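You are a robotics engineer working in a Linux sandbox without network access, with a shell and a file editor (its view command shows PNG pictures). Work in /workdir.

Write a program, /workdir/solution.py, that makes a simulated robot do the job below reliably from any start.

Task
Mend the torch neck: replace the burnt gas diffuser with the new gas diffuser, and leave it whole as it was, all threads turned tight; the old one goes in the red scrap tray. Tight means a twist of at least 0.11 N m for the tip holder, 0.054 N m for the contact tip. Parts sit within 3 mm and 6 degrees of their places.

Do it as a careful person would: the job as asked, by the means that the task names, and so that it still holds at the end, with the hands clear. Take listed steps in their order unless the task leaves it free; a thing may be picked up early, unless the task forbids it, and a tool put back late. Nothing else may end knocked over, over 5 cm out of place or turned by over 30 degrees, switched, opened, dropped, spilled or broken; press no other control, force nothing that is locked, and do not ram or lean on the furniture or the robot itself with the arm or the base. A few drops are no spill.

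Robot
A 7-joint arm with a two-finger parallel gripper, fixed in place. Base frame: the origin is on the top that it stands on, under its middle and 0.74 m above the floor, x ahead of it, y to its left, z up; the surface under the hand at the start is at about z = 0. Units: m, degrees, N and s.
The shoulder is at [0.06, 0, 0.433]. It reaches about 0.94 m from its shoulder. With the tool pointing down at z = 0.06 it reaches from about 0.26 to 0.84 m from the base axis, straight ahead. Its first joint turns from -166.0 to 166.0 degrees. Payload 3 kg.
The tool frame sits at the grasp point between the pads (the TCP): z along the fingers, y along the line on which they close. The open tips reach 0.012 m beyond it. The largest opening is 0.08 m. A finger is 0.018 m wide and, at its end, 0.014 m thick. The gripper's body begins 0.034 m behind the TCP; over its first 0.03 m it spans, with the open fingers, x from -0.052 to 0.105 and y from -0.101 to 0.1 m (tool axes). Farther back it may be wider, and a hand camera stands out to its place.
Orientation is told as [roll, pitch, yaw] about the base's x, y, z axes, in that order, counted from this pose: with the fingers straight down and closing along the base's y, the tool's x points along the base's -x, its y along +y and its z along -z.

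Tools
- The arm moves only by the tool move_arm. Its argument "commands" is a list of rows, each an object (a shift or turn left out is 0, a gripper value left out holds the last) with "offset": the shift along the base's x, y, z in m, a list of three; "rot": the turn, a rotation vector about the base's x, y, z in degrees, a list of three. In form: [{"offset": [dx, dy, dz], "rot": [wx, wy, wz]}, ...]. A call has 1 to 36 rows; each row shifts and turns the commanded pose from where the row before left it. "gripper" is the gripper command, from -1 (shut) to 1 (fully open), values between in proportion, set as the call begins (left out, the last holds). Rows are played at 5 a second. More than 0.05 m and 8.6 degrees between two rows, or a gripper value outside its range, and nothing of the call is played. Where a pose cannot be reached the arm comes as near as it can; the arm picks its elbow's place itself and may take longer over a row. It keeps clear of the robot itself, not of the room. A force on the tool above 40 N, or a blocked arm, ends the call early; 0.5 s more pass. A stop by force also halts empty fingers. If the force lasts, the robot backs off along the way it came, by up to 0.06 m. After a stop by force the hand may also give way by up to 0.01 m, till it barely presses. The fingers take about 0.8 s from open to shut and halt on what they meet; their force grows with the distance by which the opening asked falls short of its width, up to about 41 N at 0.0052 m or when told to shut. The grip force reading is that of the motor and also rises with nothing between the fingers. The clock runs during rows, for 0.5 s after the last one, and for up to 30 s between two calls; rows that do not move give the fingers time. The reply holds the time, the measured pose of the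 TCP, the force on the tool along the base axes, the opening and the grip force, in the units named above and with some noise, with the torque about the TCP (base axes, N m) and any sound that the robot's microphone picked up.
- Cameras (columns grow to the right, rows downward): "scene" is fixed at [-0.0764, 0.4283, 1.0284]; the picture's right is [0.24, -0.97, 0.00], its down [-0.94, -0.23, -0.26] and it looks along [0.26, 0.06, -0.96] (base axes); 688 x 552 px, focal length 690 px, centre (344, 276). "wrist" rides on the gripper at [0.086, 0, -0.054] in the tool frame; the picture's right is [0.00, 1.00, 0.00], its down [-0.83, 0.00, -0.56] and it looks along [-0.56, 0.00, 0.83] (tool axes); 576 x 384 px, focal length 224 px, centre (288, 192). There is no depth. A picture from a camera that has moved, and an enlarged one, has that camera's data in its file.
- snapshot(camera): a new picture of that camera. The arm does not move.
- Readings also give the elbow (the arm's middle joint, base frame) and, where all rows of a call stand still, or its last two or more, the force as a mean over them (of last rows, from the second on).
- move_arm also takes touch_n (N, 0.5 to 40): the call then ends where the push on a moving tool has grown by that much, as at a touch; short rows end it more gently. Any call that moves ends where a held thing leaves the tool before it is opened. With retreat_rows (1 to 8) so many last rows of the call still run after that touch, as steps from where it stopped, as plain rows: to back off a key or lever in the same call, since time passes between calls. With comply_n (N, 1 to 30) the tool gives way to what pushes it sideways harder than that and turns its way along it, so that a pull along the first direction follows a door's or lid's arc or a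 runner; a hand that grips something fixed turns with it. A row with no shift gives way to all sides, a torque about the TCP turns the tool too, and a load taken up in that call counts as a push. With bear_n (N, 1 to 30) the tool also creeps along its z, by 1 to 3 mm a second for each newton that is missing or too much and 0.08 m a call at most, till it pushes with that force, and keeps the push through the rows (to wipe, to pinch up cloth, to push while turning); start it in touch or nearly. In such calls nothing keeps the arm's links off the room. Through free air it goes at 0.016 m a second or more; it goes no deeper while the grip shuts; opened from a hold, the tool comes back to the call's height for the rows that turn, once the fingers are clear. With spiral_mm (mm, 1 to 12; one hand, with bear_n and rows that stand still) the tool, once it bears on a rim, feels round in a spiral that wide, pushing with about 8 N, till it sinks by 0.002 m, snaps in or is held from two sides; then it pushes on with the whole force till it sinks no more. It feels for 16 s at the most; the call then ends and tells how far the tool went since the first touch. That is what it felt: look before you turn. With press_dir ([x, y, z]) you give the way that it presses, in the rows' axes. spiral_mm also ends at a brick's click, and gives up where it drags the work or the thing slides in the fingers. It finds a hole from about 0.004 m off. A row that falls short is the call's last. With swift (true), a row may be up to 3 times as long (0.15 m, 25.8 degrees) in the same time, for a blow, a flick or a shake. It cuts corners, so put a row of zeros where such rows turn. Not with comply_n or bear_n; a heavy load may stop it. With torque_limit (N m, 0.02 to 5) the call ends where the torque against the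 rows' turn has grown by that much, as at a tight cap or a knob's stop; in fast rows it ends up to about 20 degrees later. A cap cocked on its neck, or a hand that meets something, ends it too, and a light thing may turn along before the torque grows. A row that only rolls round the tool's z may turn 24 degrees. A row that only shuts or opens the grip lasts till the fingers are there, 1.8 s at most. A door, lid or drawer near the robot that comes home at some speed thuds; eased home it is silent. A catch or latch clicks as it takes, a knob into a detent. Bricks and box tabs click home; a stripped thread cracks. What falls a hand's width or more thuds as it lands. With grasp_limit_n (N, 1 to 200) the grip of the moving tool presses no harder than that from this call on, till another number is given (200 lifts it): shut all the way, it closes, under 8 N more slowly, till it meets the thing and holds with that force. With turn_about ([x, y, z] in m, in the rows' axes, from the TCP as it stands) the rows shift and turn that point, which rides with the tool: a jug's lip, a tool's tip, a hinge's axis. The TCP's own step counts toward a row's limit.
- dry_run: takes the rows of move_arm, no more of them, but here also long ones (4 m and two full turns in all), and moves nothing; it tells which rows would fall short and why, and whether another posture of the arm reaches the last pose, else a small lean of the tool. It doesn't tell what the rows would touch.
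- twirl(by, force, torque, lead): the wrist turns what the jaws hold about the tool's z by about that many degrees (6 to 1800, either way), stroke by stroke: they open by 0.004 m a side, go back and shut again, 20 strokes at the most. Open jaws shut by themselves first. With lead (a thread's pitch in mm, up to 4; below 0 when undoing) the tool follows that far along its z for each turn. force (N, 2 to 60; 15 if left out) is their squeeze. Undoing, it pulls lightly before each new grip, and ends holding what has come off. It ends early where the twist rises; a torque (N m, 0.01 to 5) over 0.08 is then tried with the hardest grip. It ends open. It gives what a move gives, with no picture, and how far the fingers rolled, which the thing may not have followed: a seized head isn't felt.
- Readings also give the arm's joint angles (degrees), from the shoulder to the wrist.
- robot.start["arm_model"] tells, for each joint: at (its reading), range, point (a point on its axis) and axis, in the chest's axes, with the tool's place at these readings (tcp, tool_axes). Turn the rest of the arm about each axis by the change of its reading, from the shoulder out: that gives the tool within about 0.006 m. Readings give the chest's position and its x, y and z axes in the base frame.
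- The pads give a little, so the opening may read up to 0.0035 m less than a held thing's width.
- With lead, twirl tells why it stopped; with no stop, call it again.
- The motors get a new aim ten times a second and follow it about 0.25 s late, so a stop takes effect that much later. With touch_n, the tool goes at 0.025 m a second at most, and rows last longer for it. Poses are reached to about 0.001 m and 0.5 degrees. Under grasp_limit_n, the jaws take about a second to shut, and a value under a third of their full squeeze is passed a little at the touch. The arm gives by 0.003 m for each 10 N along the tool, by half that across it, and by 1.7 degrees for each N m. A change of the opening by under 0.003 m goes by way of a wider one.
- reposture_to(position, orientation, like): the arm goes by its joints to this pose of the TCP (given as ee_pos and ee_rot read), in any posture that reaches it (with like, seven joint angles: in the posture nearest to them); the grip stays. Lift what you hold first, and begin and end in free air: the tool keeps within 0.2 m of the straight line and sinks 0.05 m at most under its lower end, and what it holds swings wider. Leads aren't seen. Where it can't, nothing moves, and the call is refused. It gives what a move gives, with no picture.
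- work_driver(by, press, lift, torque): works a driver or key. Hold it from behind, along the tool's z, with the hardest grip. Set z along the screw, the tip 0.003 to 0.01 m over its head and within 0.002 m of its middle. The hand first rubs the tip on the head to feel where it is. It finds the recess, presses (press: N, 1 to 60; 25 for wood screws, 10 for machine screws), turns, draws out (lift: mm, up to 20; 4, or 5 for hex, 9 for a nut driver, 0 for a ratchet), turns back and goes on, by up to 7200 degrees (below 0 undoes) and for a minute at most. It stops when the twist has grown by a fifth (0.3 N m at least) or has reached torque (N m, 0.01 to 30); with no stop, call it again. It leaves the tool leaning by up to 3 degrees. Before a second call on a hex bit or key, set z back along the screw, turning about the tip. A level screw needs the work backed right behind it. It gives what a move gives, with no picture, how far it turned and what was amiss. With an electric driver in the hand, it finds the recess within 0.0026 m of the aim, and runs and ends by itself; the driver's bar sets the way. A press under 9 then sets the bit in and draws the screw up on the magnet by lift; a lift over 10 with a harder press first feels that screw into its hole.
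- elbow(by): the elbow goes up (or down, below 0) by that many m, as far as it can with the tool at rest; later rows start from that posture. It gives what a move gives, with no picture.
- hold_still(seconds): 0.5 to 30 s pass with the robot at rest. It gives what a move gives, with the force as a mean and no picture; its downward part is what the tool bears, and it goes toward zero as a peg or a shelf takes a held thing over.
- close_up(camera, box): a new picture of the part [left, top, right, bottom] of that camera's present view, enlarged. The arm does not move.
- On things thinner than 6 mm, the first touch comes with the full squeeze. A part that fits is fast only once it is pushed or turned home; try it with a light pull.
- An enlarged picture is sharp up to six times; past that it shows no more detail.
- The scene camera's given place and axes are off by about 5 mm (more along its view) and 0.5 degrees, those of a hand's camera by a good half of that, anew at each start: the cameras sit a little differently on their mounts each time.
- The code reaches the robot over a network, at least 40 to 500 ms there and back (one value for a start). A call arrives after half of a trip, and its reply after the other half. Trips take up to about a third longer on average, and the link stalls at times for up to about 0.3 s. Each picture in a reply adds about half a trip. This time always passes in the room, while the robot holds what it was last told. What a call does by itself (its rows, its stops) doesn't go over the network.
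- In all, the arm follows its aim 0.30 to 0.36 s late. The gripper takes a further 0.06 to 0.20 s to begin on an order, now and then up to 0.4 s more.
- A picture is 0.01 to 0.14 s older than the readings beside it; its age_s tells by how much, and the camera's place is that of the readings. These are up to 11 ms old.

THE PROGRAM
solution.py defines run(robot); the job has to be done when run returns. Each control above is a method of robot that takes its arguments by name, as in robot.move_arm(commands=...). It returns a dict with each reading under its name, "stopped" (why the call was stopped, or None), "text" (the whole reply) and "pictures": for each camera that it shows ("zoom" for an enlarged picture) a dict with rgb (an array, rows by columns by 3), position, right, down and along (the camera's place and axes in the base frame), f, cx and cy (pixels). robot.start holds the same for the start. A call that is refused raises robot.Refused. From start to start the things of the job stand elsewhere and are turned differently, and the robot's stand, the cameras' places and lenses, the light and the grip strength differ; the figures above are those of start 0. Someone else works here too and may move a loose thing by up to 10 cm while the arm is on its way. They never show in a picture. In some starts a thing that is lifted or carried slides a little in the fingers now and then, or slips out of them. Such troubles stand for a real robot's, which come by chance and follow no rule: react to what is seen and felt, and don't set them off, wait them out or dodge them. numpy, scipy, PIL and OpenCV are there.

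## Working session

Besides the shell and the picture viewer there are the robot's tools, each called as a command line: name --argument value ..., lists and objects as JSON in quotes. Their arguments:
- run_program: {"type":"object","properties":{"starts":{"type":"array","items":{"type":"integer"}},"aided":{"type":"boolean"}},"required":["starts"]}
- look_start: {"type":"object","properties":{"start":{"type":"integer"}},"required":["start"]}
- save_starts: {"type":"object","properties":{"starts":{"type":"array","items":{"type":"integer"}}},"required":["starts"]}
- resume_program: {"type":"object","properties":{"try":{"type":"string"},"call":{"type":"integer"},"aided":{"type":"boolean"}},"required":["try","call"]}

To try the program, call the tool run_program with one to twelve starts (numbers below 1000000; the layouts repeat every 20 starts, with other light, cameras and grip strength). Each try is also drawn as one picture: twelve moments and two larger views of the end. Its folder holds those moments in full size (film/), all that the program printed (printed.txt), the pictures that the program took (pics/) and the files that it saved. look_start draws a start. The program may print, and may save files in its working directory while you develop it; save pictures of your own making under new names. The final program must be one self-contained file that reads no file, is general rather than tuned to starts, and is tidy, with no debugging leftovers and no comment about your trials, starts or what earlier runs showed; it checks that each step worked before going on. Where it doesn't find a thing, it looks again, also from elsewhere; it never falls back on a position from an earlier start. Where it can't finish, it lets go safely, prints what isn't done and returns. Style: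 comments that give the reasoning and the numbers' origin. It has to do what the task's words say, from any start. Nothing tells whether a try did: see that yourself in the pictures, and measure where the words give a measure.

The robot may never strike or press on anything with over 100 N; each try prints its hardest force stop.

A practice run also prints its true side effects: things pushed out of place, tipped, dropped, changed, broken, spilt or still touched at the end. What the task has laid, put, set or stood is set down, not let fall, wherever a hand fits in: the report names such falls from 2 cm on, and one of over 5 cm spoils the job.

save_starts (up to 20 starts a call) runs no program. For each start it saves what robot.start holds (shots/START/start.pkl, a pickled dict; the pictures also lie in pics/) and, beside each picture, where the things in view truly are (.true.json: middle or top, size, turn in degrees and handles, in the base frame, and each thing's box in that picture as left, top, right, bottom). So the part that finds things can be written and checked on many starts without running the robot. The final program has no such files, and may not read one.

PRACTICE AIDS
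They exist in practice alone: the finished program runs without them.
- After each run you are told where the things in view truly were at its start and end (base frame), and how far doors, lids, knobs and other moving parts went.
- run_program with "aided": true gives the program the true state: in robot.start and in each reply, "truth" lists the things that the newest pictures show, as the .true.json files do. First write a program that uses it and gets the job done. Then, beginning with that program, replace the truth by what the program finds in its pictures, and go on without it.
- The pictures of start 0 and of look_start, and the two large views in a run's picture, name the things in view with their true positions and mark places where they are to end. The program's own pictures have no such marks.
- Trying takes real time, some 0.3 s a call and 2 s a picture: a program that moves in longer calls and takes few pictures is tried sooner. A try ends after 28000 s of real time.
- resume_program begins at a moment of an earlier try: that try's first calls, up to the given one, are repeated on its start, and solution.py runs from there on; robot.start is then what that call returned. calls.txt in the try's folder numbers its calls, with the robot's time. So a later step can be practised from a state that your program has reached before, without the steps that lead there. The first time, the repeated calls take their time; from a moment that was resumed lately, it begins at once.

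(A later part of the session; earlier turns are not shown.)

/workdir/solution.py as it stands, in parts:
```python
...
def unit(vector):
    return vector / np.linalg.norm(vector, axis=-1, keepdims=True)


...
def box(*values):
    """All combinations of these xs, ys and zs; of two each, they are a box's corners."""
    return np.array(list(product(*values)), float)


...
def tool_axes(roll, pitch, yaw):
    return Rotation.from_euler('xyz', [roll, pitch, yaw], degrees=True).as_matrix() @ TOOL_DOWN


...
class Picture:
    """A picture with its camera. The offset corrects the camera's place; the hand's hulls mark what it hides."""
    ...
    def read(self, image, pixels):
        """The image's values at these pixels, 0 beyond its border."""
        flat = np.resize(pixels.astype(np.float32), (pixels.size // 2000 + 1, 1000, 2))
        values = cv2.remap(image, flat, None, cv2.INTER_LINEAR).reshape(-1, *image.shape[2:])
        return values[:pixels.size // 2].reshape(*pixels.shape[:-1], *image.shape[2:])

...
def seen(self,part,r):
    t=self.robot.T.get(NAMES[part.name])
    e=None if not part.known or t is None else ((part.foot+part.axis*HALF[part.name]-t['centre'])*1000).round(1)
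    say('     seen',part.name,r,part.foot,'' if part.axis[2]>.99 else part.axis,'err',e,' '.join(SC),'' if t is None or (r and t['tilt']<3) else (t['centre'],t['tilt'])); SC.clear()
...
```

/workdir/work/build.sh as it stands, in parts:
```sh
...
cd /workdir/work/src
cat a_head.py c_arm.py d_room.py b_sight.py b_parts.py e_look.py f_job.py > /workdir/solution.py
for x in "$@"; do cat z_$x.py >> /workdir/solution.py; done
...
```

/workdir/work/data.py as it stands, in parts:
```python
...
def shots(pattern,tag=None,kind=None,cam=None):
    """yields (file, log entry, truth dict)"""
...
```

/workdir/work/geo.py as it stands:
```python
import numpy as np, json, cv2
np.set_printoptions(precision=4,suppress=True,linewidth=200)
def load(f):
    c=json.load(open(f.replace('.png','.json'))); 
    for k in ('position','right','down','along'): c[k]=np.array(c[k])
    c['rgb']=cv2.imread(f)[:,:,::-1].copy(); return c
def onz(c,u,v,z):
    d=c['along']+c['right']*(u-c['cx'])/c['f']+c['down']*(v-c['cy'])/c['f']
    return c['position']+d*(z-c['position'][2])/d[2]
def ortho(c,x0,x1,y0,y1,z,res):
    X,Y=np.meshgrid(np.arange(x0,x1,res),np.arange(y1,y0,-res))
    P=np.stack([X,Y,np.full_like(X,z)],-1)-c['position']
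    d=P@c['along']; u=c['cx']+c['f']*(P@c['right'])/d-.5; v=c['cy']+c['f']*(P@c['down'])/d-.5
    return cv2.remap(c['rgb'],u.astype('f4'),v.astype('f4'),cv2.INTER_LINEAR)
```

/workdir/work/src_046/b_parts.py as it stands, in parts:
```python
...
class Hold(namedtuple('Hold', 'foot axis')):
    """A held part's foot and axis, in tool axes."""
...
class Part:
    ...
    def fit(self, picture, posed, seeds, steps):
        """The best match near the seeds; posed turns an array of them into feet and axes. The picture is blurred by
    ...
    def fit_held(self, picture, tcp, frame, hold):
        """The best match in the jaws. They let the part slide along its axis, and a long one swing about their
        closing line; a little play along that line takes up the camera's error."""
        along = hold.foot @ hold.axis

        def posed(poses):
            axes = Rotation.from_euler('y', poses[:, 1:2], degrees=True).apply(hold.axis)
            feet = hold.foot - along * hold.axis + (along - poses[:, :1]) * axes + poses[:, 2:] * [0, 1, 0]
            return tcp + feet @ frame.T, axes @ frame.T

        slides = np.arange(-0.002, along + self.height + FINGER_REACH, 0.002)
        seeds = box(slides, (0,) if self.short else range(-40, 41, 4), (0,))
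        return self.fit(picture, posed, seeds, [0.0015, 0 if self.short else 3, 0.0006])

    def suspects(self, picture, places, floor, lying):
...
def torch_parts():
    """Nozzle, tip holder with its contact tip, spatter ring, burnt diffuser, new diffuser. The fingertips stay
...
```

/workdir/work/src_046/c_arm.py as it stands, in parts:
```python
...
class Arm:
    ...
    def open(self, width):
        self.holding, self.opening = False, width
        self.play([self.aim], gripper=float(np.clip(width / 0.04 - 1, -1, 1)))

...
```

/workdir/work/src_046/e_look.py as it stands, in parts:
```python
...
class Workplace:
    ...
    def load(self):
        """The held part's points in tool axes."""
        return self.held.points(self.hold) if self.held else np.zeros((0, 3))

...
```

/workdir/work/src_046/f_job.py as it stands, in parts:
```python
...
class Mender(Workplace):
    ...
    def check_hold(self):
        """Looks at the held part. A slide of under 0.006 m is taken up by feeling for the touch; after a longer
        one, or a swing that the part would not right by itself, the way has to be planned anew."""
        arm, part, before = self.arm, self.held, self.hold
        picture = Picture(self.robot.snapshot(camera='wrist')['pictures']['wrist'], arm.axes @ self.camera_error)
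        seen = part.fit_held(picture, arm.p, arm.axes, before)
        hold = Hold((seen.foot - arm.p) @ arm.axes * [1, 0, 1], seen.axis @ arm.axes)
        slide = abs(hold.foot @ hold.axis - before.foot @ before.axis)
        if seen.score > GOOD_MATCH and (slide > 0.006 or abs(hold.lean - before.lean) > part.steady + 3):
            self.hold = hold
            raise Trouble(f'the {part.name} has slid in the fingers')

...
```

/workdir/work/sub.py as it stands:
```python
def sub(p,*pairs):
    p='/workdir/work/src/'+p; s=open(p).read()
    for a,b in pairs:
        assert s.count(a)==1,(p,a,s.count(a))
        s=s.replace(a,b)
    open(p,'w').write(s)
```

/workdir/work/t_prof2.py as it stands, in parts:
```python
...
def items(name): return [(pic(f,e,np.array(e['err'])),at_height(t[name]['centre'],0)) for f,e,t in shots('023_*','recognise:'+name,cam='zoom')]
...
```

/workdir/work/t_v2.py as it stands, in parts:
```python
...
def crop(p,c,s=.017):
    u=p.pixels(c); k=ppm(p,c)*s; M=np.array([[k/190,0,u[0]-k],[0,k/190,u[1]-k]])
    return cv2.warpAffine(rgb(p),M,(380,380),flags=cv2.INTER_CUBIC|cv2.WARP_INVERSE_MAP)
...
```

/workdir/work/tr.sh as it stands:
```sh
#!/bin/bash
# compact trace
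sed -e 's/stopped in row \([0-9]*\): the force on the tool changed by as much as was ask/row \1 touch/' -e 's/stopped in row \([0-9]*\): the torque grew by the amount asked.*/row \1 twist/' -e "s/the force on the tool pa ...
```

```bash
cd /workdir; work/tr.sh runs/047_start104 | sed -n '/tighten_tip/,$p' | cut -c1-200; echo; work/tr.sh runs/047_start104 | sed -n '/take_from_torch:nozzle/,/take_from_torch:tip/p' | cut -c1-200; echo ------; work/tr.sh runs/047_start108 | grep -B8 -A8 "TROUBLE" | cut -c1-200
```

```text
[248 t=440.7 pic39] tighten_tip
    ! 255 {'torque_limit': 0.11} 451.8 [0.2403, 0.4999, 0.1677] [0.0, 0.1, 154.0] F [0.3, -0.2, -0.2] Tz -0.08 w 0.0109 row 2 twist
[258 t=456.5 pic39] take_from_bench:nozzle
     seen nozzle True [0.0801 0.48   0.    ]  err [ 1.1 -1.  -0.5] S77 tw29 b79 L37 
     grip [0.0807, 0.4811, 0.07] [0.1, 0.0, 150.6]
     inhand nozzle [-0.1  3.4 35.7] tilt 4 w 0.0205 472.9
[269 t=472.9 pic41] thread_on:nozzle
     hold 0.52 slide 39.5 swing 17
   TROUBLE in check_hold the nozzle has slid in the fingers []
   TROUBLE in thread_on the nozzle has slid in the fingers []
[272 t=478.3 pic42] park:nozzle
   SLID nozzle [14.5  2.8 -0.6] tilt 14 w 0.0205 484.2
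     hold 0.53 slide -0.9 swing -11
   TROUBLE in check_hold the nozzle has slid in the fingers []
   TROUBLE in park the nozzle has slid in the fingers []
   SLID nozzle [ 3.4  3.4 -2.3] tilt 14 w 0.0205 486.1
[277 t=486.1 pic43] park:nozzle
     hold 0.57 slide 1.5 swing 12
   TROUBLE in check_hold the nozzle has slid in the fingers []
   TROUBLE in park the nozzle has slid in the fingers []
   SLID nozzle [15.4  2.4 -1.1] tilt 5 w 0.0205 491.1
[282 t=491.1 pic44] park:nozzle
     hold 0.55 slide -1.2 swing -8
   TROUBLE in check_hold the nozzle has slid in the fingers []
   TROUBLE in park the nozzle has slid in the fingers []
   SLID nozzle [ 6.2  3.1 -2. ] tilt 13 w 0.0205 496.0
[287 t=496.0 pic45] park:nozzle
     elbow [30.5, 20.0, 15.3, 139.5, -42.3, 4.9, -144.9]
     hold 0.45 slide 0.1 swing -2
    ! 292 {'touch_n': 3} 508.1 [0.3803, 0.4213, 0.1071] [-0.1, 10.0, 110.1] F [0.2, 1.1, -2.4] Tz -0.02 w 0.0205 row 26 touch  []
     seen nozzle True [0.3788 0.4103 0.    ]  err [ 0.8 -0.7 -0.5] S65 tw29 b71 L28 
[296 t=510.7 pic48] take_from_bench:nozzle
     seen nozzle True [0.3789 0.4102 0.    ]  err [ 0.9 -0.8 -0.5] S68 tw28 b88 L33 
     grip [0.3789, 0.4104, 0.0694] [-0.2, 0.0, 110.4]
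[307 t=526.6 pic50] thread_on:nozzle
     hold 0.53 slide 1.1 swing 2
    ! 312 {'touch_n': 6} 547.5 [0.2406, 0.4998, 0.1585] [-0.1, -0.1, 110.3] F [-1.3, 0.9, -4.0] Tz -0.02 w 0.0266 row 34 touch  []
    ! 313 {'touch_n': 16} 551.3 [0.2404, 0.5004, 0.1537] [-0.1, -0.1, 110.4] F [0.2, -0.6, 1.4] Tz -0.03 w 0.0266 row 16 touch snap []
[315 t=554.5 pic51] search:nozzle
     seen nozzle True [0.2408 0.4997 0.085 ]  err [ 0.8 -1.3  0.5] 0.72 
     seen nozzle True [0.2408 0.4997 0.085 ]  err [ 0.8 -1.3  0.5]  

[31 t=41.5 pic12] take_from_torch:nozzle
     grip [0.2409, 0.5003, 0.155] [-0.3, 0.1, -164.6]
    ! 39 {} 56.4 [0.2407, 0.5, 0.1656] [-0.2, 0.1, -164.7] F [0.0, -0.2, -1.4] Tz 0.01 w 0.0259  pop []
[40 t=59.6 pic12] park:nozzle
     hold 0.58 slide 1.3 swing 1
    ! 44 {'touch_n': 3} 70.7 [0.0799, 0.4801, 0.0709] [-0.2, 0.1, -164.7] F [0.2, -0.9, -2.4] Tz 0.0 w 0.0259 row 26 touch  []
     seen nozzle True [0.0801 0.48   0.    ]  err [ 1.1 -1.  -0.5] S77 tw28 b80 L39 
[48 t=74.1 pic15] take_from_torch:tip holder
------
     elbow [64.4, 29.5, 20.8, 125.4, -21.3, 28.4, -179.3]
     seen new diffuser True [0.0897 0.5508 0.0994]  err [-0.3  0.8 -0.6] 0.60 
     seen new diffuser True [0.0897 0.5508 0.0994]  err [-0.3  0.8 -0.6]  
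[165 t=351.8 pic29] take_from_bench:spatter ring
     seen spatter ring True [0.2086 0.6124 0.    ]  err [ 0.6  1.4 -0.5] S78 tw47 b192 L57 tw53 b123 
   MOVED spatter ring [0.208, 0.611, 0.005] [0.203, 0.675, 0.005] 0 363.7
     grip [0.2089, 0.6128, 0.0146] [0.3, -0.1, -149.0]
     width 0.0
   TROUBLE in take_from_bench the jaws did not get the spatter ring []
[178 t=375.3 pic31] search:spatter ring
     seen spatter ring True [0.2025 0.6764 0.    ]  err [-0.5  1.4 -0.5] S72 tw74 b167 L32 
[182 t=379.3 pic33] take_from_bench:spatter ring
     seen spatter ring True [0.2035 0.6759 0.    ]  err [ 0.5  0.9 -0.5] S75 tw45 b190 L55 tw53 b162 
     grip [0.2031, 0.6755, 0.0151] [0.0, 0.1, -148.8]
[193 t=401.1 pic35] thread_on:spatter ring
     hold 0.69 slide 0.4 swing 0
    ! 197 {'touch_n': 6} 415.2 [0.09, 0.5508, 0.1358] [0.5, 0.0, -149.0] F [1.0, -1.2, -0.1] Tz -0.02 w 0.0175 row 33 touch  []
```

```bash
cd /workdir; ls runs/047_start104/pics | sed -n '76,100p' | tr '\n' ' '; cat work/data.py | head -60; python - <<'E'
import json
L=json.load(open('/workdir/runs/047_start104/log.json'))
for i,l in enumerate(L):
    if l['tag'].startswith('check_hold:noz'): print(i,l['p'],l['rot'],l['w'],[t for t in l['truth'] if t['name']=='gas nozzle'])
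E
```

```text
224_zoom.png 234_wrist.json 234_wrist.png 287_wrist.json 287_wrist.png 288_zoom.json 288_zoom.png 303_wrist.json 303_wrist.png 304_zoom.json 304_zoom.png 313_wrist.json 313_wrist.png 317_wrist.json 317_wrist.png 322_wrist.json 322_wrist.png 327_wrist.json 327_wrist.png 333_wrist.json 333_wrist.png 338_wrist.json 338_wrist.png 339_zoom.json 339_zoom.png import json,glob,numpy as np,sys,pickle
sys.path.insert(0,'/workdir/work')
from geo import load
def shots(pattern,tag=None,kind=None,cam=None):
    """yields (file, log entry, truth dict)"""
    for r in sorted(glob.glob('/workdir/runs/'+pattern)):
        try: L=json.load(open(r+'/log.json'))
        except Exception: continue
        P=[p for p in sorted(glob.glob(r+'/pics/*.png'),key=lambda p:int(p.split('/')[-1].split('_')[0])) if not p.split('/')[-1].startswith('000_')]
        for f,e in zip(P,L):
            if (tag is None or e['tag']==tag) and (cam is None or f.endswith(cam+'.png')):
                yield f,e,{t['name']:t for t in e['truth']}
12 [0.0809, 0.479, 0.1156] [-0.3, 0.1, -164.7] 0.0259 [{'name': 'gas nozzle', 'centre': [0.08, 0.479, 0.094], 'size': [0.027, 0.027, 0.097], 'yaw': -90.0, 'tilt': 0, 'foot_top_z': [0.045, 0.142]}]
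41 [0.2406, 0.501, 0.2946] [0.0, -0.1, 150.6] 0.0205 [{'name': 'gas nozzle', 'centre': [0.239, 0.498, 0.237], 'size': [0.027, 0.027, 0.097], 'yaw': -91.0, 'tilt': 4, 'foot_top_z': [0.187, 0.287]}]
42 [0.3815, 0.4222, 0.1542] [0.1, 16.5, 150.6] 0.0205 [{'name': 'gas nozzle', 'centre': [0.392, 0.413, 0.098], 'size': [0.027, 0.027, 0.097], 'yaw': -92.0, 'tilt': 14, 'foot_top_z': [0.047, 0.15]}]
43 [0.3818, 0.4214, 0.1531] [0.1, 5.7, -169.6] 0.0205 [{'name': 'gas nozzle', 'centre': [0.385, 0.419, 0.096], 'size': [0.027, 0.027, 0.097], 'yaw': -51.0, 'tilt': 5, 'foot_top_z': [0.046, 0.145]}]
44 [0.3809, 0.4183, 0.1557] [0.1, 17.5, -129.6] 0.0205 [{'name': 'gas nozzle', 'centre': [0.392, 0.427, 0.1], 'size': [0.027, 0.027, 0.097], 'yaw': -12.0, 'tilt': 13, 'foot_top_z': [0.048, 0.151]}]
45 [0.3803, 0.4205, 0.1532] [-0.1, 10.0, 110.1] 0.0205 [{'name': 'gas nozzle', 'centre': [0.38, 0.414, 0.096], 'size': [0.027, 0.027, 0.097], 'yaw': -132.0, 'tilt': 6, 'foot_top_z': [0.046, 0.146]}]
50 [0.241, 0.4998, 0.2941] [-0.1, 0.0, 110.4] 0.0266 [{'name': 'gas nozzle', 'centre': [0.241, 0.5, 0.273], 'size': [0.027, 0.027, 0.097], 'yaw': -132.0, 'tilt': 0, 'foot_top_z': [0.225, 0.322]}]
```

run_program --starts '[112,113,114,115,116,117,118,119,120,121,122,123]' --aided true

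```text
start 112: the program ran to its end; ended at 571 s after 278 calls; force stops 0; side effects: none; picture: runs/048_start112/film.png
truly, at the start (base frame, m): new gas diffuser middle [0.316, 0.31, 0.008], turned 99.0 degrees; contact tip middle [0.24, 0.45, 0.161], turned -90.0 degrees; gas nozzle middle [0.24, 0.45, 0.133], turned -90.0 degrees; red scrap tray top [0.173, 0.666, 0.004], turned -96.0 degrees; leaflet middle [0.508, 0.494, 0.133], turned -110.0 degrees
truly, at the end (base frame, m): contact tip middle [0.24, 0.45, 0.161], turned 122.0 degrees; gas nozzle middle [0.24, 0.45, 0.133], turned -90.0 degrees; burnt gas diffuser middle [0.174, 0.666, 0.012], turned -70.0 degrees; red scrap tray top [0.173, 0.666, 0.004], turned -96.0 degrees; leaflet middle [0.508, 0.494, 0.133], turned -110.0 degrees
The torch is mended and the burnt diffuser is scrapped.

start 113: the program ran to its end; ended at 549 s after 287 calls; force stops 0; side effects: none; picture: runs/048_start113/film.png
truly, at the start (base frame, m): new gas diffuser middle [0.321, 0.309, 0.008], turned 162.0 degrees; contact tip middle [0.55, 0.21, 0.161], turned 180.0 degrees; gas nozzle middle [0.55, 0.21, 0.133], turned 180.0 degrees; red scrap tray top [0.809, 0.308, 0.004], turned -159.0 degrees
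truly, at the end (base frame, m): contact tip middle [0.55, 0.21, 0.161], turned 26.0 degrees; gas nozzle middle [0.55, 0.21, 0.133], turned -179.0 degrees; burnt gas diffuser middle [0.813, 0.303, 0.012], turned 117.0 degrees; red scrap tray top [0.81, 0.308, 0.004], turned -159.0 degrees
The torch is mended and the burnt diffuser is scrapped.

start 114: the program ran to its end; ended at 619 s after 353 calls; force stops 0; side effects: none; picture: runs/048_start114/film.png
truly, at the start (base frame, m): new gas diffuser middle [0.287, 0.358, 0.008], turned -121.0 degrees; contact tip middle [0.19, 0.55, 0.161], turned -90.0 degrees; gas nozzle middle [0.19, 0.55, 0.133], turned -90.0 degrees; red scrap tray top [0.196, 0.803, 0.004], turned -69.0 degrees
truly, at the end (base frame, m): contact tip middle [0.19, 0.55, 0.161], turned 126.0 degrees; gas nozzle middle [0.19, 0.55, 0.133], turned -125.0 degrees; burnt gas diffuser middle [0.197, 0.809, 0.012], turned -51.0 degrees; red scrap tray top [0.196, 0.803, 0.004], turned -69.0 degrees; leaflet middle [0.44, 0.578, 0.133], turned -85.0 degrees
Trying again: it slipped out of the fingers.
Trying again: it slipped out of the fingers.
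The torch is mended and the burnt diffuser is scrapped.

start 115: the program ran to its end; ended at 576 s after 311 calls; force stops 0; side effects: none; picture: runs/048_start115/film.png
truly, at the start (base frame, m): new gas diffuser middle [0.27, 0.17, 0.008], turned -29.0 degrees; contact tip middle [0.19, 0.55, 0.161], turned -90.0 degrees; gas nozzle middle [0.19, 0.55, 0.133], turned -90.0 degrees; red scrap tray top [0.152, 0.786, 0.004], turned -113.0 degrees
truly, at the end (base frame, m): contact tip middle [0.19, 0.55, 0.161], turned 146.0 degrees; gas nozzle middle [0.19, 0.55, 0.133], turned -95.0 degrees; burnt gas diffuser middle [0.151, 0.786, 0.012], turned -68.0 degrees; red scrap tray top [0.152, 0.786, 0.004], turned -113.0 degrees
Trying again: it slipped out of the fingers.
The torch is mended and the burnt diffuser is scrapped.

start 116: the program ran to its end; ended at 511 s after 283 calls; force stops 0; side effects: none; picture: runs/048_start116/film.png
truly, at the start (base frame, m): new gas diffuser middle [0.397, 0.058, 0.008], turned 103.0 degrees; contact tip middle [0.523, 0.255, 0.161], turned -135.0 degrees; gas nozzle middle [0.523, 0.255, 0.133], turned -135.0 degrees; red scrap tray top [0.663, 0.466, 0.004], turned -158.0 degrees
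truly, at the end (base frame, m): contact tip middle [0.523, 0.255, 0.161], turned 151.0 degrees; gas nozzle middle [0.523, 0.254, 0.133], turned -137.0 degrees; burnt gas diffuser middle [0.664, 0.464, 0.012], turned -115.0 degrees; red scrap tray top [0.663, 0.466, 0.004], turned -158.0 degrees
The torch is mended and the burnt diffuser is scrapped.

start 117: the program ran to its end; ended at 537 s after 293 calls; force stops 1, the hardest at 40 N; side effects: none; picture: runs/048_start117/film.png
truly, at the start (base frame, m): new gas diffuser middle [0.26, 0.272, 0.022], turned -49.0 degrees; gas nozzle middle [0.24, 0.4, 0.133], turned -90.0 degrees; red scrap tray top [0.286, 0.679, 0.004], turned -51.0 degrees
truly, at the end (base frame, m): contact tip middle [0.24, 0.4, 0.161], turned 148.0 degrees; gas nozzle middle [0.24, 0.4, 0.133], turned -85.0 degrees; burnt gas diffuser middle [0.287, 0.683, 0.012], turned -88.0 degrees; red scrap tray top [0.286, 0.679, 0.004], turned -51.0 degrees
Trying again: stopped in row 1: the held thing left the tool; the commanded pose is now the measured one.
The torch is mended and the burnt diffuser is scrapped.

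start 118: the program ran to its end; ended at 555 s after 311 calls; force stops 0; side effects: none; picture: runs/048_start118/film.png
truly, at the start (base frame, m): new gas diffuser middle [0.41, 0.231, 0.022], turned 0.0 degrees; gas nozzle middle [0.55, 0.21, 0.133], turned 180.0 degrees; red scrap tray top [0.815, 0.226, 0.004], turned 143.0 degrees
truly, at the end (base frame, m): contact tip middle [0.55, 0.21, 0.161], turned 145.0 degrees; gas nozzle middle [0.55, 0.211, 0.133], turned -176.0 degrees; burnt gas diffuser middle [0.814, 0.225, 0.012], turned 137.0 degrees; red scrap tray top [0.815, 0.226, 0.004], turned 143.0 degrees; leaflet middle [0.548, -0.053, 0.133], turned -163.0 degrees
The torch is mended and the burnt diffuser is scrapped.

start 119: the program ran to its end; ended at 584 s after 279 calls; force stops 0; side effects: none; picture: runs/048_start119/film.png
truly, at the start (base frame, m): new gas diffuser middle [0.41, 0.17, 0.008], turned 40.0 degrees; contact tip middle [0.453, 0.325, 0.161], turned -135.0 degrees; gas nozzle middle [0.453, 0.325, 0.133], turned -135.0 degrees; red scrap tray top [0.608, 0.54, 0.004], turned -127.0 degrees
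truly, at the end (base frame, m): contact tip middle [0.453, 0.325, 0.161], turned 87.0 degrees; gas nozzle middle [0.453, 0.325, 0.133], turned -137.0 degrees; burnt gas diffuser middle [0.609, 0.539, 0.012], turned -114.0 degrees; red scrap tray top [0.608, 0.54, 0.004], turned -127.0 degrees
The torch is mended and the burnt diffuser is scrapped.

start 120: the program ran to its end; ended at 635 s after 328 calls; force stops 0; side effects: none; picture: runs/048_start120/film.png
truly, at the start (base frame, m): new gas diffuser middle [0.211, 0.432, 0.022], turned -36.0 degrees; contact tip middle [0.19, 0.55, 0.161], turned -90.0 degrees; gas nozzle middle [0.19, 0.55, 0.133], turned -90.0 degrees; red scrap tray top [0.075, 0.715, 0.004], turned -106.0 degrees; scrap tray middle [0.075, 0.715, 0.015], turned -106.0 degrees
truly, at the end (base frame, m): contact tip middle [0.19, 0.55, 0.161], turned 124.0 degrees; gas nozzle middle [0.19, 0.55, 0.133], turned 145.0 degrees; burnt gas diffuser middle [0.077, 0.718, 0.012], turned -129.0 degrees; red scrap tray top [0.075, 0.715, 0.004], turned -106.0 degrees
Trying again: it slipped out of the fingers.
Trying again: it slipped out of the fingers.
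The torch is mended and the burnt diffuser is scrapped.

start 121: the program ran to its end; ended at 647 s after 313 calls; force stops 2, the hardest at 40 N; side effects: none; picture: runs/048_start121/film.png
truly, at the start (base frame, m): new gas diffuser middle [0.34, 0.217, 0.008], turned -54.0 degrees; contact tip middle [0.24, 0.5, 0.161], turned -90.0 degrees; gas nozzle middle [0.24, 0.5, 0.133], turned -90.0 degrees; red scrap tray top [0.162, 0.722, 0.004], turned -75.0 degrees
truly, at the end (base frame, m): contact tip middle [0.24, 0.5, 0.161], turned -46.0 degrees; gas nozzle middle [0.24, 0.5, 0.133], turned -90.0 degrees; burnt gas diffuser middle [0.164, 0.724, 0.012], turned -70.0 degrees; red scrap tray top [0.162, 0.722, 0.004], turned -75.0 degrees
Trying again: it slipped out of the fingers.
The torch is mended and the burnt diffuser is scrapped.

start 122: the program ran to its end; ended at 625 s after 300 calls; force stops 0; side effects: none; picture: runs/048_start122/film.png
truly, at the start (base frame, m): new gas diffuser middle [0.817, 0.187, 0.022], turned -7.0 degrees; contact tip middle [0.55, 0.19, 0.161], turned 0.0 degrees; gas nozzle middle [0.55, 0.19, 0.133], turned 0.0 degrees; red scrap tray top [0.38, 0.278, 0.004], turned 39.0 degrees
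truly, at the end (base frame, m): contact tip middle [0.55, 0.19, 0.161], turned -127.0 degrees; gas nozzle middle [0.55, 0.19, 0.133], turned -4.0 degrees; burnt gas diffuser middle [0.381, 0.276, 0.012], turned -16.0 degrees; red scrap tray top [0.38, 0.278, 0.004], turned 39.0 degrees
The torch is mended and the burnt diffuser is scrapped.

start 123: the program ran to its end; ended at 624 s after 287 calls; force stops 0; side effects: none; picture: runs/048_start123/film.png
truly, at the start (base frame, m): new gas diffuser middle [0.26, 0.357, 0.008], turned -111.0 degrees; contact tip middle [0.19, 0.45, 0.161], turned -90.0 degrees; gas nozzle middle [0.19, 0.45, 0.133], turned -90.0 degrees; red scrap tray top [0.249, 0.681, 0.004], turned -55.0 degrees; leaflet middle [0.572, 0.421, 0.133], turned -94.0 degrees
truly, at the end (base frame, m): contact tip middle [0.19, 0.45, 0.161], turned 24.0 degrees; gas nozzle middle [0.189, 0.45, 0.133], turned -90.0 degrees; burnt gas diffuser middle [0.248, 0.683, 0.012], turned -90.0 degrees; red scrap tray top [0.249, 0.681, 0.004], turned -55.0 degrees
The torch is mended and the burnt diffuser is scrapped.
```

```bash
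cd /workdir; python - <<'E'
from PIL import Image
ims=[Image.open(f'runs/047_start104/pics/{n}_wrist.png').crop((228,130,348,310)).resize((360,540),Image.LANCZOS) for n in (313,317,322,327)]
M=Image.new('RGB',(1440,540))
for i,m in enumerate(ims): M.paste(m,(360*i,0))
M.save('work/slid104.png')
E
work/tr.sh runs/048_start117 | grep -B8 -A10 "TROUBLE" | cut -c1-200; echo; work/tr.sh runs/048_start113 | grep -A8 "scrap:" | cut -c1-200; echo; grep -h "SLID\|inhand" runs/04[678]*/trace.txt | cut -c1-120
```

```text
[43 t=60.4 pic15] park:nozzle
     hold 0.67 slide 0.9 swing -0
    ! 47 {'touch_n': 3} 71.6 [0.0795, 0.4016, 0.0707] [-0.2, -0.1, -164.9] F [-0.3, -0.4, -1.3] Tz 0.02 w 0.026 row 26 touch  []
     seen nozzle True [0.0802 0.4025 0.    ]  err [ 1.2  0.5 -0.5] S79 tw28 b81 L37 
[51 t=74.5 pic18] take_from_torch:tip holder
[57 t=90.7 pic18] unscrew:tip holder
    ! 62 {'gripper': -1.0, 'grasp_limit_n': 200} 101.1 [0.2403, 0.4, 0.1536] [0.3, 0.1, -0.1] F [-0.3, -0.8, 0.0] Tz -0.04 w 0.0149 stopped in row 1: the held thing left the tool; the commanded pose i
     width 0.0149
   TROUBLE in unscrew stopped in row 1: the held thing left the tool; the commanded pose is now the measured one []
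   TROUBLE in take_from_torch stopped in row 1: the held thing left the tool; the commanded pose is now the measured one []
[65 t=104.3 pic18] take_from_torch:tip holder
[71 t=113.8 pic18] unscrew:tip holder
    ! 76 {'gripper': -1.0, 'grasp_limit_n': 200} 124.0 [0.2402, 0.3998, 0.1546] [0.5, 0.0, 0.0] F [0.2, 1.2, 0.9] Tz -0.02 w 0.0149 stopped in row 1: FORCE40
[106 t=183.5 pic18] park:tip holder
     elbow [29.2, 9.8, 34.1, 148.7, -13.9, 23.9, -164.5]
     hold 0.70 slide 1.1 swing -1
    ! 111 {'touch_n': 3} 196.0 [0.4013, 0.401, 0.026] [-0.1, 0.5, -120.3] F [0.6, -0.1, 1.1] Tz 0.03 w 0.0158 row 25 touch  []
     seen tip holder True [0.402  0.4012 0.    ]  err [0.  0.2 0. ] S72 tw31 b80 L32 
[115 t=198.9 pic21] take_from_torch:spatter ring
     grip [0.2404, 0.4018, 0.1296] [0.0, -0.2, -120.3]

[141 t=263.0 pic25] scrap:burnt diffuser
    ! 147 {'touch_n': 3} 278.4 [0.8062, 0.3078, 0.0212] [0.2, -23.8, 10.1] F [0.9, -0.7, 1.0] Tz 0.0 w 0.0182 row 25 touch  []
     seen burnt diffuser True [0.8128 0.3027 0.004 ]  err [-0.2 -0.3  0. ] S77 tw46 b64 L51 tw45 b62 
[151 t=281.9 pic28] take_from_bench:new diffuser
     seen new diffuser True [0.3211 0.3083 0.    ]  err [ 0.1 -0.7  0. ] S78 tw50 b202 L46 tw48 b141 
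     grip [0.3212, 0.3088, 0.0154] [-0.2, 0.2, 10.0]
[162 t=300.8 pic30] thread_on:new diffuser
     hold 0.52 slide 1.0 swing 0
    ! 167 {'touch_n': 6} 317.1 [0.5502, 0.2095, 0.1152] [-0.2, 0.2, 9.9] F [-0.3, 1.7, 0.3] Tz 0.02 w 0.0182 row 8 touche  []

     inhand tip holder [ 2.5 -0.  -0.7] tilt 0 w 0.0164 356.6
   SLID tip holder [ 2.2 -0.5  2.3] tilt 1 w 0.0151 368.7
     inhand tip holder [0.3 0.3 2.5] tilt 0 w 0.0149 394.6
     inhand tip holder [ 0.4 -0.1  2. ] tilt 0 w 0.0146 417.0
     inhand tip holder [ 0.3 -0.2  2.2] tilt 0 w 0.0147 429.0
     inhand tip holder [ 0.4 -0.   2.3] tilt 0 w 0.0163 445.2
     inhand tip holder [0.8 0.  2.3] tilt 0 w 0.0149 455.8
     inhand tip holder [1.  0.1 2.3] tilt 0 w 0.0148 464.2
   SLID nozzle [0.6 0.2 6.6] tilt 0 w 0.0267 81.7
     inhand tip holder [1.1 0.1 3.1] tilt 5 w 0.0149 217.0
   SLID nozzle [ -7.  -64.3 125.5] tilt 90 w 0.0 77.8
     inhand tip holder [ 0.4 -0.6  2.3] tilt 1 w 0.0151 265.8
     inhand tip holder [0.  0.3 5.2] tilt 0 w 0.0146 222.2
   SLID tip holder [-0.1 -0.3  1.8] tilt 0 w 0.015 194.8
   SLID new diffuser [-0.4  0.6  1.5] tilt 0 w 0.0174 310.1
     inhand tip holder [ 1.1 -0.1  1.9] tilt 0 w 0.0149 401.2
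     inhand tip holder [ 1.1 -0.1  2. ] tilt 0 w 0.0161 412.2
     inhand tip holder [ 0.8 -0.3  2.4] tilt 0 w 0.0161 427.2
     inhand tip holder [ 0.8 -0.1  2.3] tilt 0 w 0.0151 436.4
     inhand tip holder [ 0.1 -0.1  2.3] tilt 0 w 0.0149 445.7
     inhand tip holder [-0.1  0.3  2.3] tilt 0 w 0.0147 453.4
     inhand nozzle [-1.2  1.  27.6] tilt 1 w 0.0222 492.9
   SLID nozzle [0.9 0.7 0.4] tilt 2 w 0.0222 503.6
   SLID nozzle [  0.3 -50.4 259.7] tilt 90 w 0.0 532.0
     inhand nozzle [-0.1  3.4 35.7] tilt 4 w 0.0205 472.9
   SLID nozzle [14.5  2.8 -0.6] tilt 14 w 0.0205 484.2
   SLID nozzle [ 3.4  3.4 -2.3] tilt 14 w 0.0205 486.1
   SLID nozzle [15.4  2.4 -1.1] tilt 5 w 0.0205 491.1
   SLID nozzle [ 6.2  3.1 -2. ] tilt 13 w 0.0205 496.0
     inhand spatter ring [-1.8 -0.5 -0. ] tilt 0 w 0.0175 344.4
   SLID new diffuser [-0.8 -0.3  2.3] tilt 1 w 0.0176 327.5
     inhand tip holder [-1.   0.7  2.2] tilt 0 w 0.0151 202.2
     inhand tip holder [ 1.9 -0.1 -0. ] tilt 0 w 0.016 390.7
   SLID tip holder [ 2.4 -0.1  1.9] tilt 0 w 0.0147 406.8
     inhand tip holder [ 0.7 -0.   2.2] tilt 0 w 0.0147 419.0
     inhand tip holder [ 0.9 -0.2  2. ] tilt 0 w 0.015 454.4
     inhand tip holder [1.1 0.1 2.2] tilt 0 w 0.0151 470.6
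     inhand tip holder [-0.3 -0.   2.1] tilt 0 w 0.015 481.3
     inhand tip holder [-0.5 -0.1  2.1] tilt 0 w 0.015 490.0
     inhand tip holder [0.3 0.1 2.7] tilt 0 w 0.015 206.6
   SLID new diffuser [-0.8  0.5  2. ] tilt 0 w 0.0176 313.4
   SLID spatter ring [-1.4 -0.   2.5] tilt 0 w 0.0173 351.9
   SLID nozzle [ 48.  -62.3 226.8] tilt 90 w 0.0 527.4
   SLID new diffuser [0.9 0.4 2.2] tilt 0 w 0.0176 293.1
     inhand tip holder [ 0.6 -0.5 44.7] tilt 0 w 0.0 370.2
   SLID nozzle [-0.5  0.2  1.9] tilt 0 w 0.0258 548.3
   SLID nozzle [-0.5 -0.1  5.1] tilt 1 w 0.0265 64.8
   SLID nozzle [ -7.9  62.5 196.8] tilt 90 w 0.0002 73.4
     inhand nozzle [  4.9 -21.   43.5] tilt 90 w 0.0001 108.3
     inhand tip holder [-0.3  0.2  1.9] tilt 0 w 0.0147 248.9
   SLID new diffuser [0.3 0.6 1.1] tilt 0 w 0.0179 388.5
     inhand tip holder [-0.2 -0.1  4. ] tilt 4 w 0.0147 226.3
```

View /workdir/work/slid104.png

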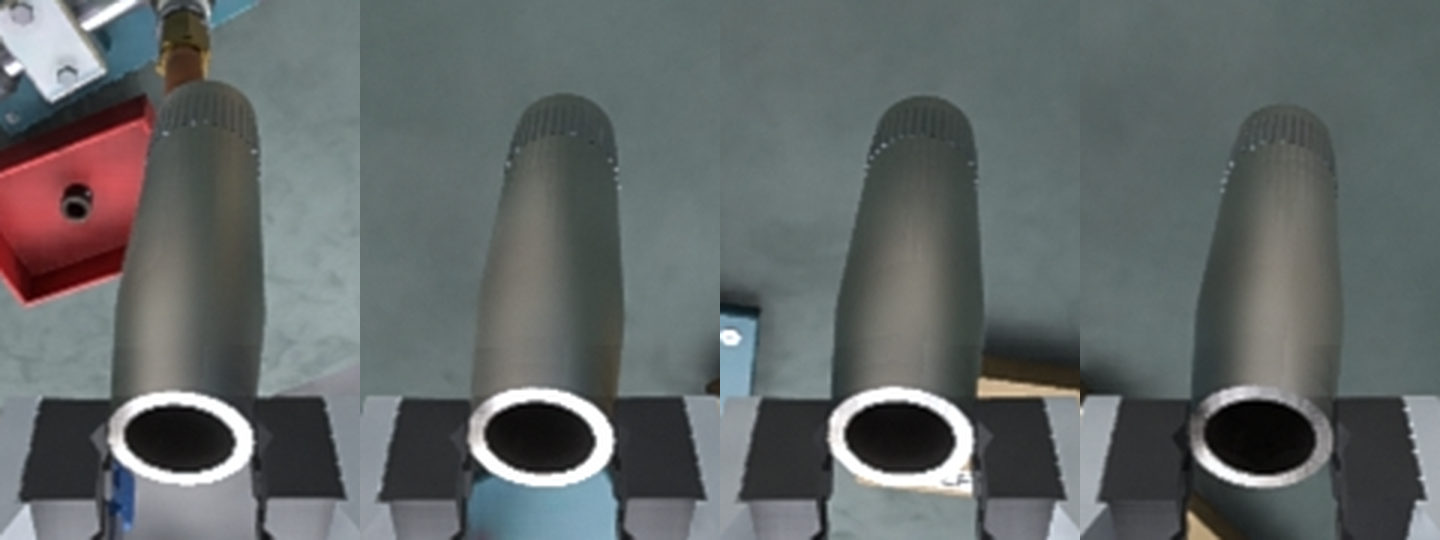

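```bash
cd /workdir; cp solution.py work/old.py; cd work; python - <<'E'
from sub import sub
sub('b_parts.py',
('''        """The best match in the jaws. They let the part slide along its axis, and a long one swing about their
        closing line; a little play along that line takes up the camera's error."""
''','''        """The best match in the jaws. They let the part slide along its axis, and a long one swing about their
        closing line and cock by its taper of 6 degrees; a little play along that line takes up the camera's error."""
'''),
('''            axes = Rotation.from_euler('y', poses[:, 1:2], degrees=True).apply(hold.axis)
            feet = hold.foot - along * hold.axis + (along - poses[:, :1]) * axes + poses[:, 2:] * [0, 1, 0]
''','''            axes = Rotation.from_euler('yx', poses[:, 2:], degrees=True).apply(hold.axis)
            feet = hold.foot - along * hold.axis + (along - poses[:, :1]) * axes + poses[:, 1:2] * [0, 1, 0]
'''),
('''        seeds = box(slides, (0,) if self.short else range(-40, 41, 4), (0,))
        return self.fit(picture, posed, seeds, [0.0015, 0 if self.short else 3, 0.0006])
''','''        if self.short:
            return self.fit(picture, posed, box(slides, (0,), (0,), (0,)), [0.0015, 0.0006, 0, 0])
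        return self.fit(picture, posed, box(slides, (0,), range(-40, 41, 4), (-4, 0, 4)), [0.0015, 0.0006, 3, 1.5])
'''))
sub('f_job.py',("Hold((seen.foot - arm.p) @ arm.axes * [1, 0, 1], seen.axis @ arm.axes)","Hold((seen.foot - arm.p) @ arm.axes * [1, 0, 1], unit(seen.axis @ arm.axes * [1, 0, 1]))"))
E
./build.sh dev; cat geo.py | head -20; cat > t_held.py <<'E'
import sys,importlib.util,time,numpy as np
from data import shots; from geo import load
def mod(p):
    sp=importlib.util.spec_from_file_location('S',p); S=importlib.util.module_from_spec(sp)
    src=open(p).read().split('import json, functools')[0]; exec(compile(src,p,'exec'),S.__dict__); return S
M=[mod('old.py'),mod('../solution.py')]
N={'nozzle':('gas nozzle',0,.0485),'tip holder':('tip holder',1,.013)}
for name,(tn,i,half) in N.items():
  R=[]
  for f,e,T in shots(sys.argv[1],'check_hold:'+name):
    row=[]
    for S in M:
        A=S.tool_axes(*e['rot']); p=np.array(e['p']); part=S.torch_parts()[i]; h=S.Hold(*map(np.array,e['hold']))
        t=time.time(); r=part.fit_held(S.Picture(load(f),A@e['err']),p,A,h)
        g=S.Hold((r.foot-p)@A,r.axis@A)
        row.append([r.score,1000*(h.foot@h.axis-g.foot@g.axis),g.lean-h.lean,np.degrees(np.arccos(r.axis[2]))-T[tn]['tilt'],1000*np.linalg.norm(r.foot+half*r.axis-T[tn]['centre']),time.time()-t])
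    row=np.array(row); R.append(row)
    if abs(row[:,3]).max()>3 or row[:,4].max()>3 or abs(row[:,1]).max()>5: print(f[14:],row.round(2).tolist())
  print(name,len(R),abs(np.array(R)).mean(axis=0).round(2))
E
python t_held.py '04[678]*'
```

```text
1839 /workdir/solution.py
import numpy as np, json, cv2
np.set_printoptions(precision=4,suppress=True,linewidth=200)
def load(f):
    c=json.load(open(f.replace('.png','.json'))); 
    for k in ('position','right','down','along'): c[k]=np.array(c[k])
    c['rgb']=cv2.imread(f)[:,:,::-1].copy(); return c
def onz(c,u,v,z):
    d=c['along']+c['right']*(u-c['cx'])/c['f']+c['down']*(v-c['cy'])/c['f']
    return c['position']+d*(z-c['position'][2])/d[2]
def ortho(c,x0,x1,y0,y1,z,res):
    X,Y=np.meshgrid(np.arange(x0,x1,res),np.arange(y1,y0,-res))
    P=np.stack([X,Y,np.full_like(X,z)],-1)-c['position']
    d=P@c['along']; u=c['cx']+c['f']*(P@c['right'])/d-.5; v=c['cy']+c['f']*(P@c['down'])/d-.5
    return cv2.remap(c['rgb'],u.astype('f4'),v.astype('f4'),cv2.INTER_LINEAR)
047_start101/pics/336_wrist.png [[0.62, -2.19, -1.66, 1.66, 2.18, 0.14], [0.65, 1.07, -3.46, 3.47, 1.89, 0.27]]
047_start103/pics/315_wrist.png [[0.71, 27.89, 1.95, 0.96, 0.92, 0.12], [0.81, 27.93, 0.51, 0.26, 1.43, 0.25]]
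047_start104/pics/313_wrist.png [[0.52, 39.52, 16.59, 12.69, 17.85, 0.13], [0.81, 38.01, 1.08, 0.75, 2.14, 0.26]]
047_start104/pics/317_wrist.png [[0.53, -0.89, -10.83, -3.26, 4.58, 0.1], [0.78, -1.25, -13.14, -0.43, 1.87, 0.25]]
047_start104/pics/322_wrist.png [[0.57, 1.49, 12.0, 7.06, 16.01, 0.11], [0.8, -0.31, -2.31, -0.22, 2.68, 0.24]]
047_start104/pics/327_wrist.png [[0.55, -1.16, -8.0, -5.26, 7.25, 0.1], [0.75, -1.83, -12.4, -0.19, 3.0, 0.23]]
047_start104/pics/333_wrist.png [[0.45, 0.13, -1.99, -3.77, 5.89, 0.11], [0.66, -0.26, -3.99, -0.78, 3.18, 0.26]]
048_start116/pics/313_wrist.png [[0.59, 1.55, -3.68, 3.68, 2.52, 0.13], [0.59, 1.52, -3.68, 3.68, 2.5, 0.28]]
nozzle 63 [[0.67 1.99 1.45 1.17 2.03 0.13]
 [0.7  1.95 1.16 0.73 1.41 0.27]]
046_start28/pics/120_wrist.png [[0.73, -0.99, 5.26, 5.16, 2.02, 0.11], [0.72, 0.02, 2.76, 2.76, 1.78, 0.19]]
046_start34/pics/138_wrist.png [[0.61, 2.22, -2.89, -2.1, 1.06, 0.11], [0.64, 2.46, -1.47, -3.31, 1.23, 0.19]]
046_start53/pics/127_wrist.png [[0.71, -1.06, -2.46, -3.54, 1.41, 0.11], [0.71, -1.05, -2.48, -3.52, 1.39, 0.17]]
046_start53/pics/238_wrist.png [[0.74, -0.55, 4.23, 4.23, 1.59, 0.1], [0.74, -0.44, 4.63, 4.63, 1.69, 0.17]]
046_start55/pics/128_wrist.png [[0.67, -1.34, -3.32, 3.33, 1.56, 0.1], [0.7, -0.75, 1.83, 1.83, 1.02, 0.18]]
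047_start107/pics/126_wrist.png [[0.67, -0.54, 1.72, -0.18, 1.94, 0.09], [0.69, -0.12, 5.0, 3.17, 1.55, 0.17]]
047_start107/pics/275_wrist.png [[0.72, -1.54, 3.31, 3.61, 1.58, 0.1], [0.73, -1.44, 2.98, 3.35, 1.39, 0.17]]
047_start108/pics/123_wrist.png [[0.72, 0.84, 3.1, 3.21, 1.24, 0.1], [0.73, 1.08, 1.76, 2.04, 1.06, 0.17]]
047_start109/pics/252_wrist.png [[0.67, 2.21, -6.18, 5.98, 2.28, 0.1], [0.69, 2.53, -8.04, 7.97, 2.69, 0.17]]
047_start111/pics/245_wrist.png [[0.67, -0.18, -3.34, 3.34, 1.36, 0.1], [0.67, 1.1, 4.24, 4.27, 2.2, 0.17]]
048_start112/pics/123_wrist.png [[0.74, 1.66, 4.61, 4.81, 1.12, 0.09], [0.74, 1.64, 4.6, 4.8, 1.13, 0.16]]
048_start112/pics/237_wrist.png [[0.63, 1.49, 3.15, 3.25, 2.55, 0.08], [0.63, 1.54, 3.11, 3.21, 2.62, 0.16]]
048_start113/pics/135_wrist.png [[0.63, 1.62, 3.54, 3.55, 1.08, 0.1], [0.64, 1.85, 4.49, 4.5, 1.2, 0.17]]
048_start115/pics/131_wrist.png [[0.71, 0.85, 5.4, 4.5, 1.74, 0.09], [0.72, 0.81, 5.36, 4.46, 1.73, 0.16]]
048_start116/pics/128_wrist.png [[0.64, 0.88, 6.85, 6.95, 1.29, 0.1], [0.64, 0.86, 6.81, 6.91, 1.31, 0.16]]
048_start116/pics/239_wrist.png [[0.7, 0.66, 5.69, 4.7, 2.55, 0.09], [0.71, 0.95, 5.36, 4.52, 2.63, 0.16]]
048_start117/pics/248_wrist.png [[0.67, -0.07, -4.51, 4.82, 1.01, 0.09], [0.67, -0.13, -4.54, 4.93, 0.82, 0.16]]
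048_start119/pics/123_wrist.png [[0.65, 0.42, 3.14, 3.14, 1.59, 0.09], [0.66, 0.41, 2.97, 2.99, 1.58, 0.16]]
048_start119/pics/236_wrist.png [[0.71, -0.49, 3.08, 3.08, 1.99, 0.09], [0.72, -0.6, 3.37, 3.4, 2.12, 0.17]]
048_start121/pics/273_wrist.png [[0.64, 1.52, 4.32, 4.52, 3.12, 0.1], [0.65, -0.5, -3.18, 3.04, 1.08, 0.17]]
048_start122/pics/127_wrist.png [[0.66, -1.19, 3.0, 3.1, 1.45, 0.08], [0.66, -1.19, 3.12, 3.29, 1.47, 0.15]]
048_start122/pics/259_wrist.png [[0.65, -0.5, 0.56, 0.56, 1.67, 0.1], [0.65, -0.27, -16.09, 16.12, 2.38, 0.17]]
048_start123/pics/246_wrist.png [[0.64, -0.51, -5.32, 5.22, 1.67, 0.1], [0.64, -0.56, -4.97, 4.87, 1.69, 0.17]]
tip holder 60 [[0.69 0.95 2.41 2.26 1.5  0.1 ]
 [0.69 0.91 2.61 2.53 1.46 0.17]]
```

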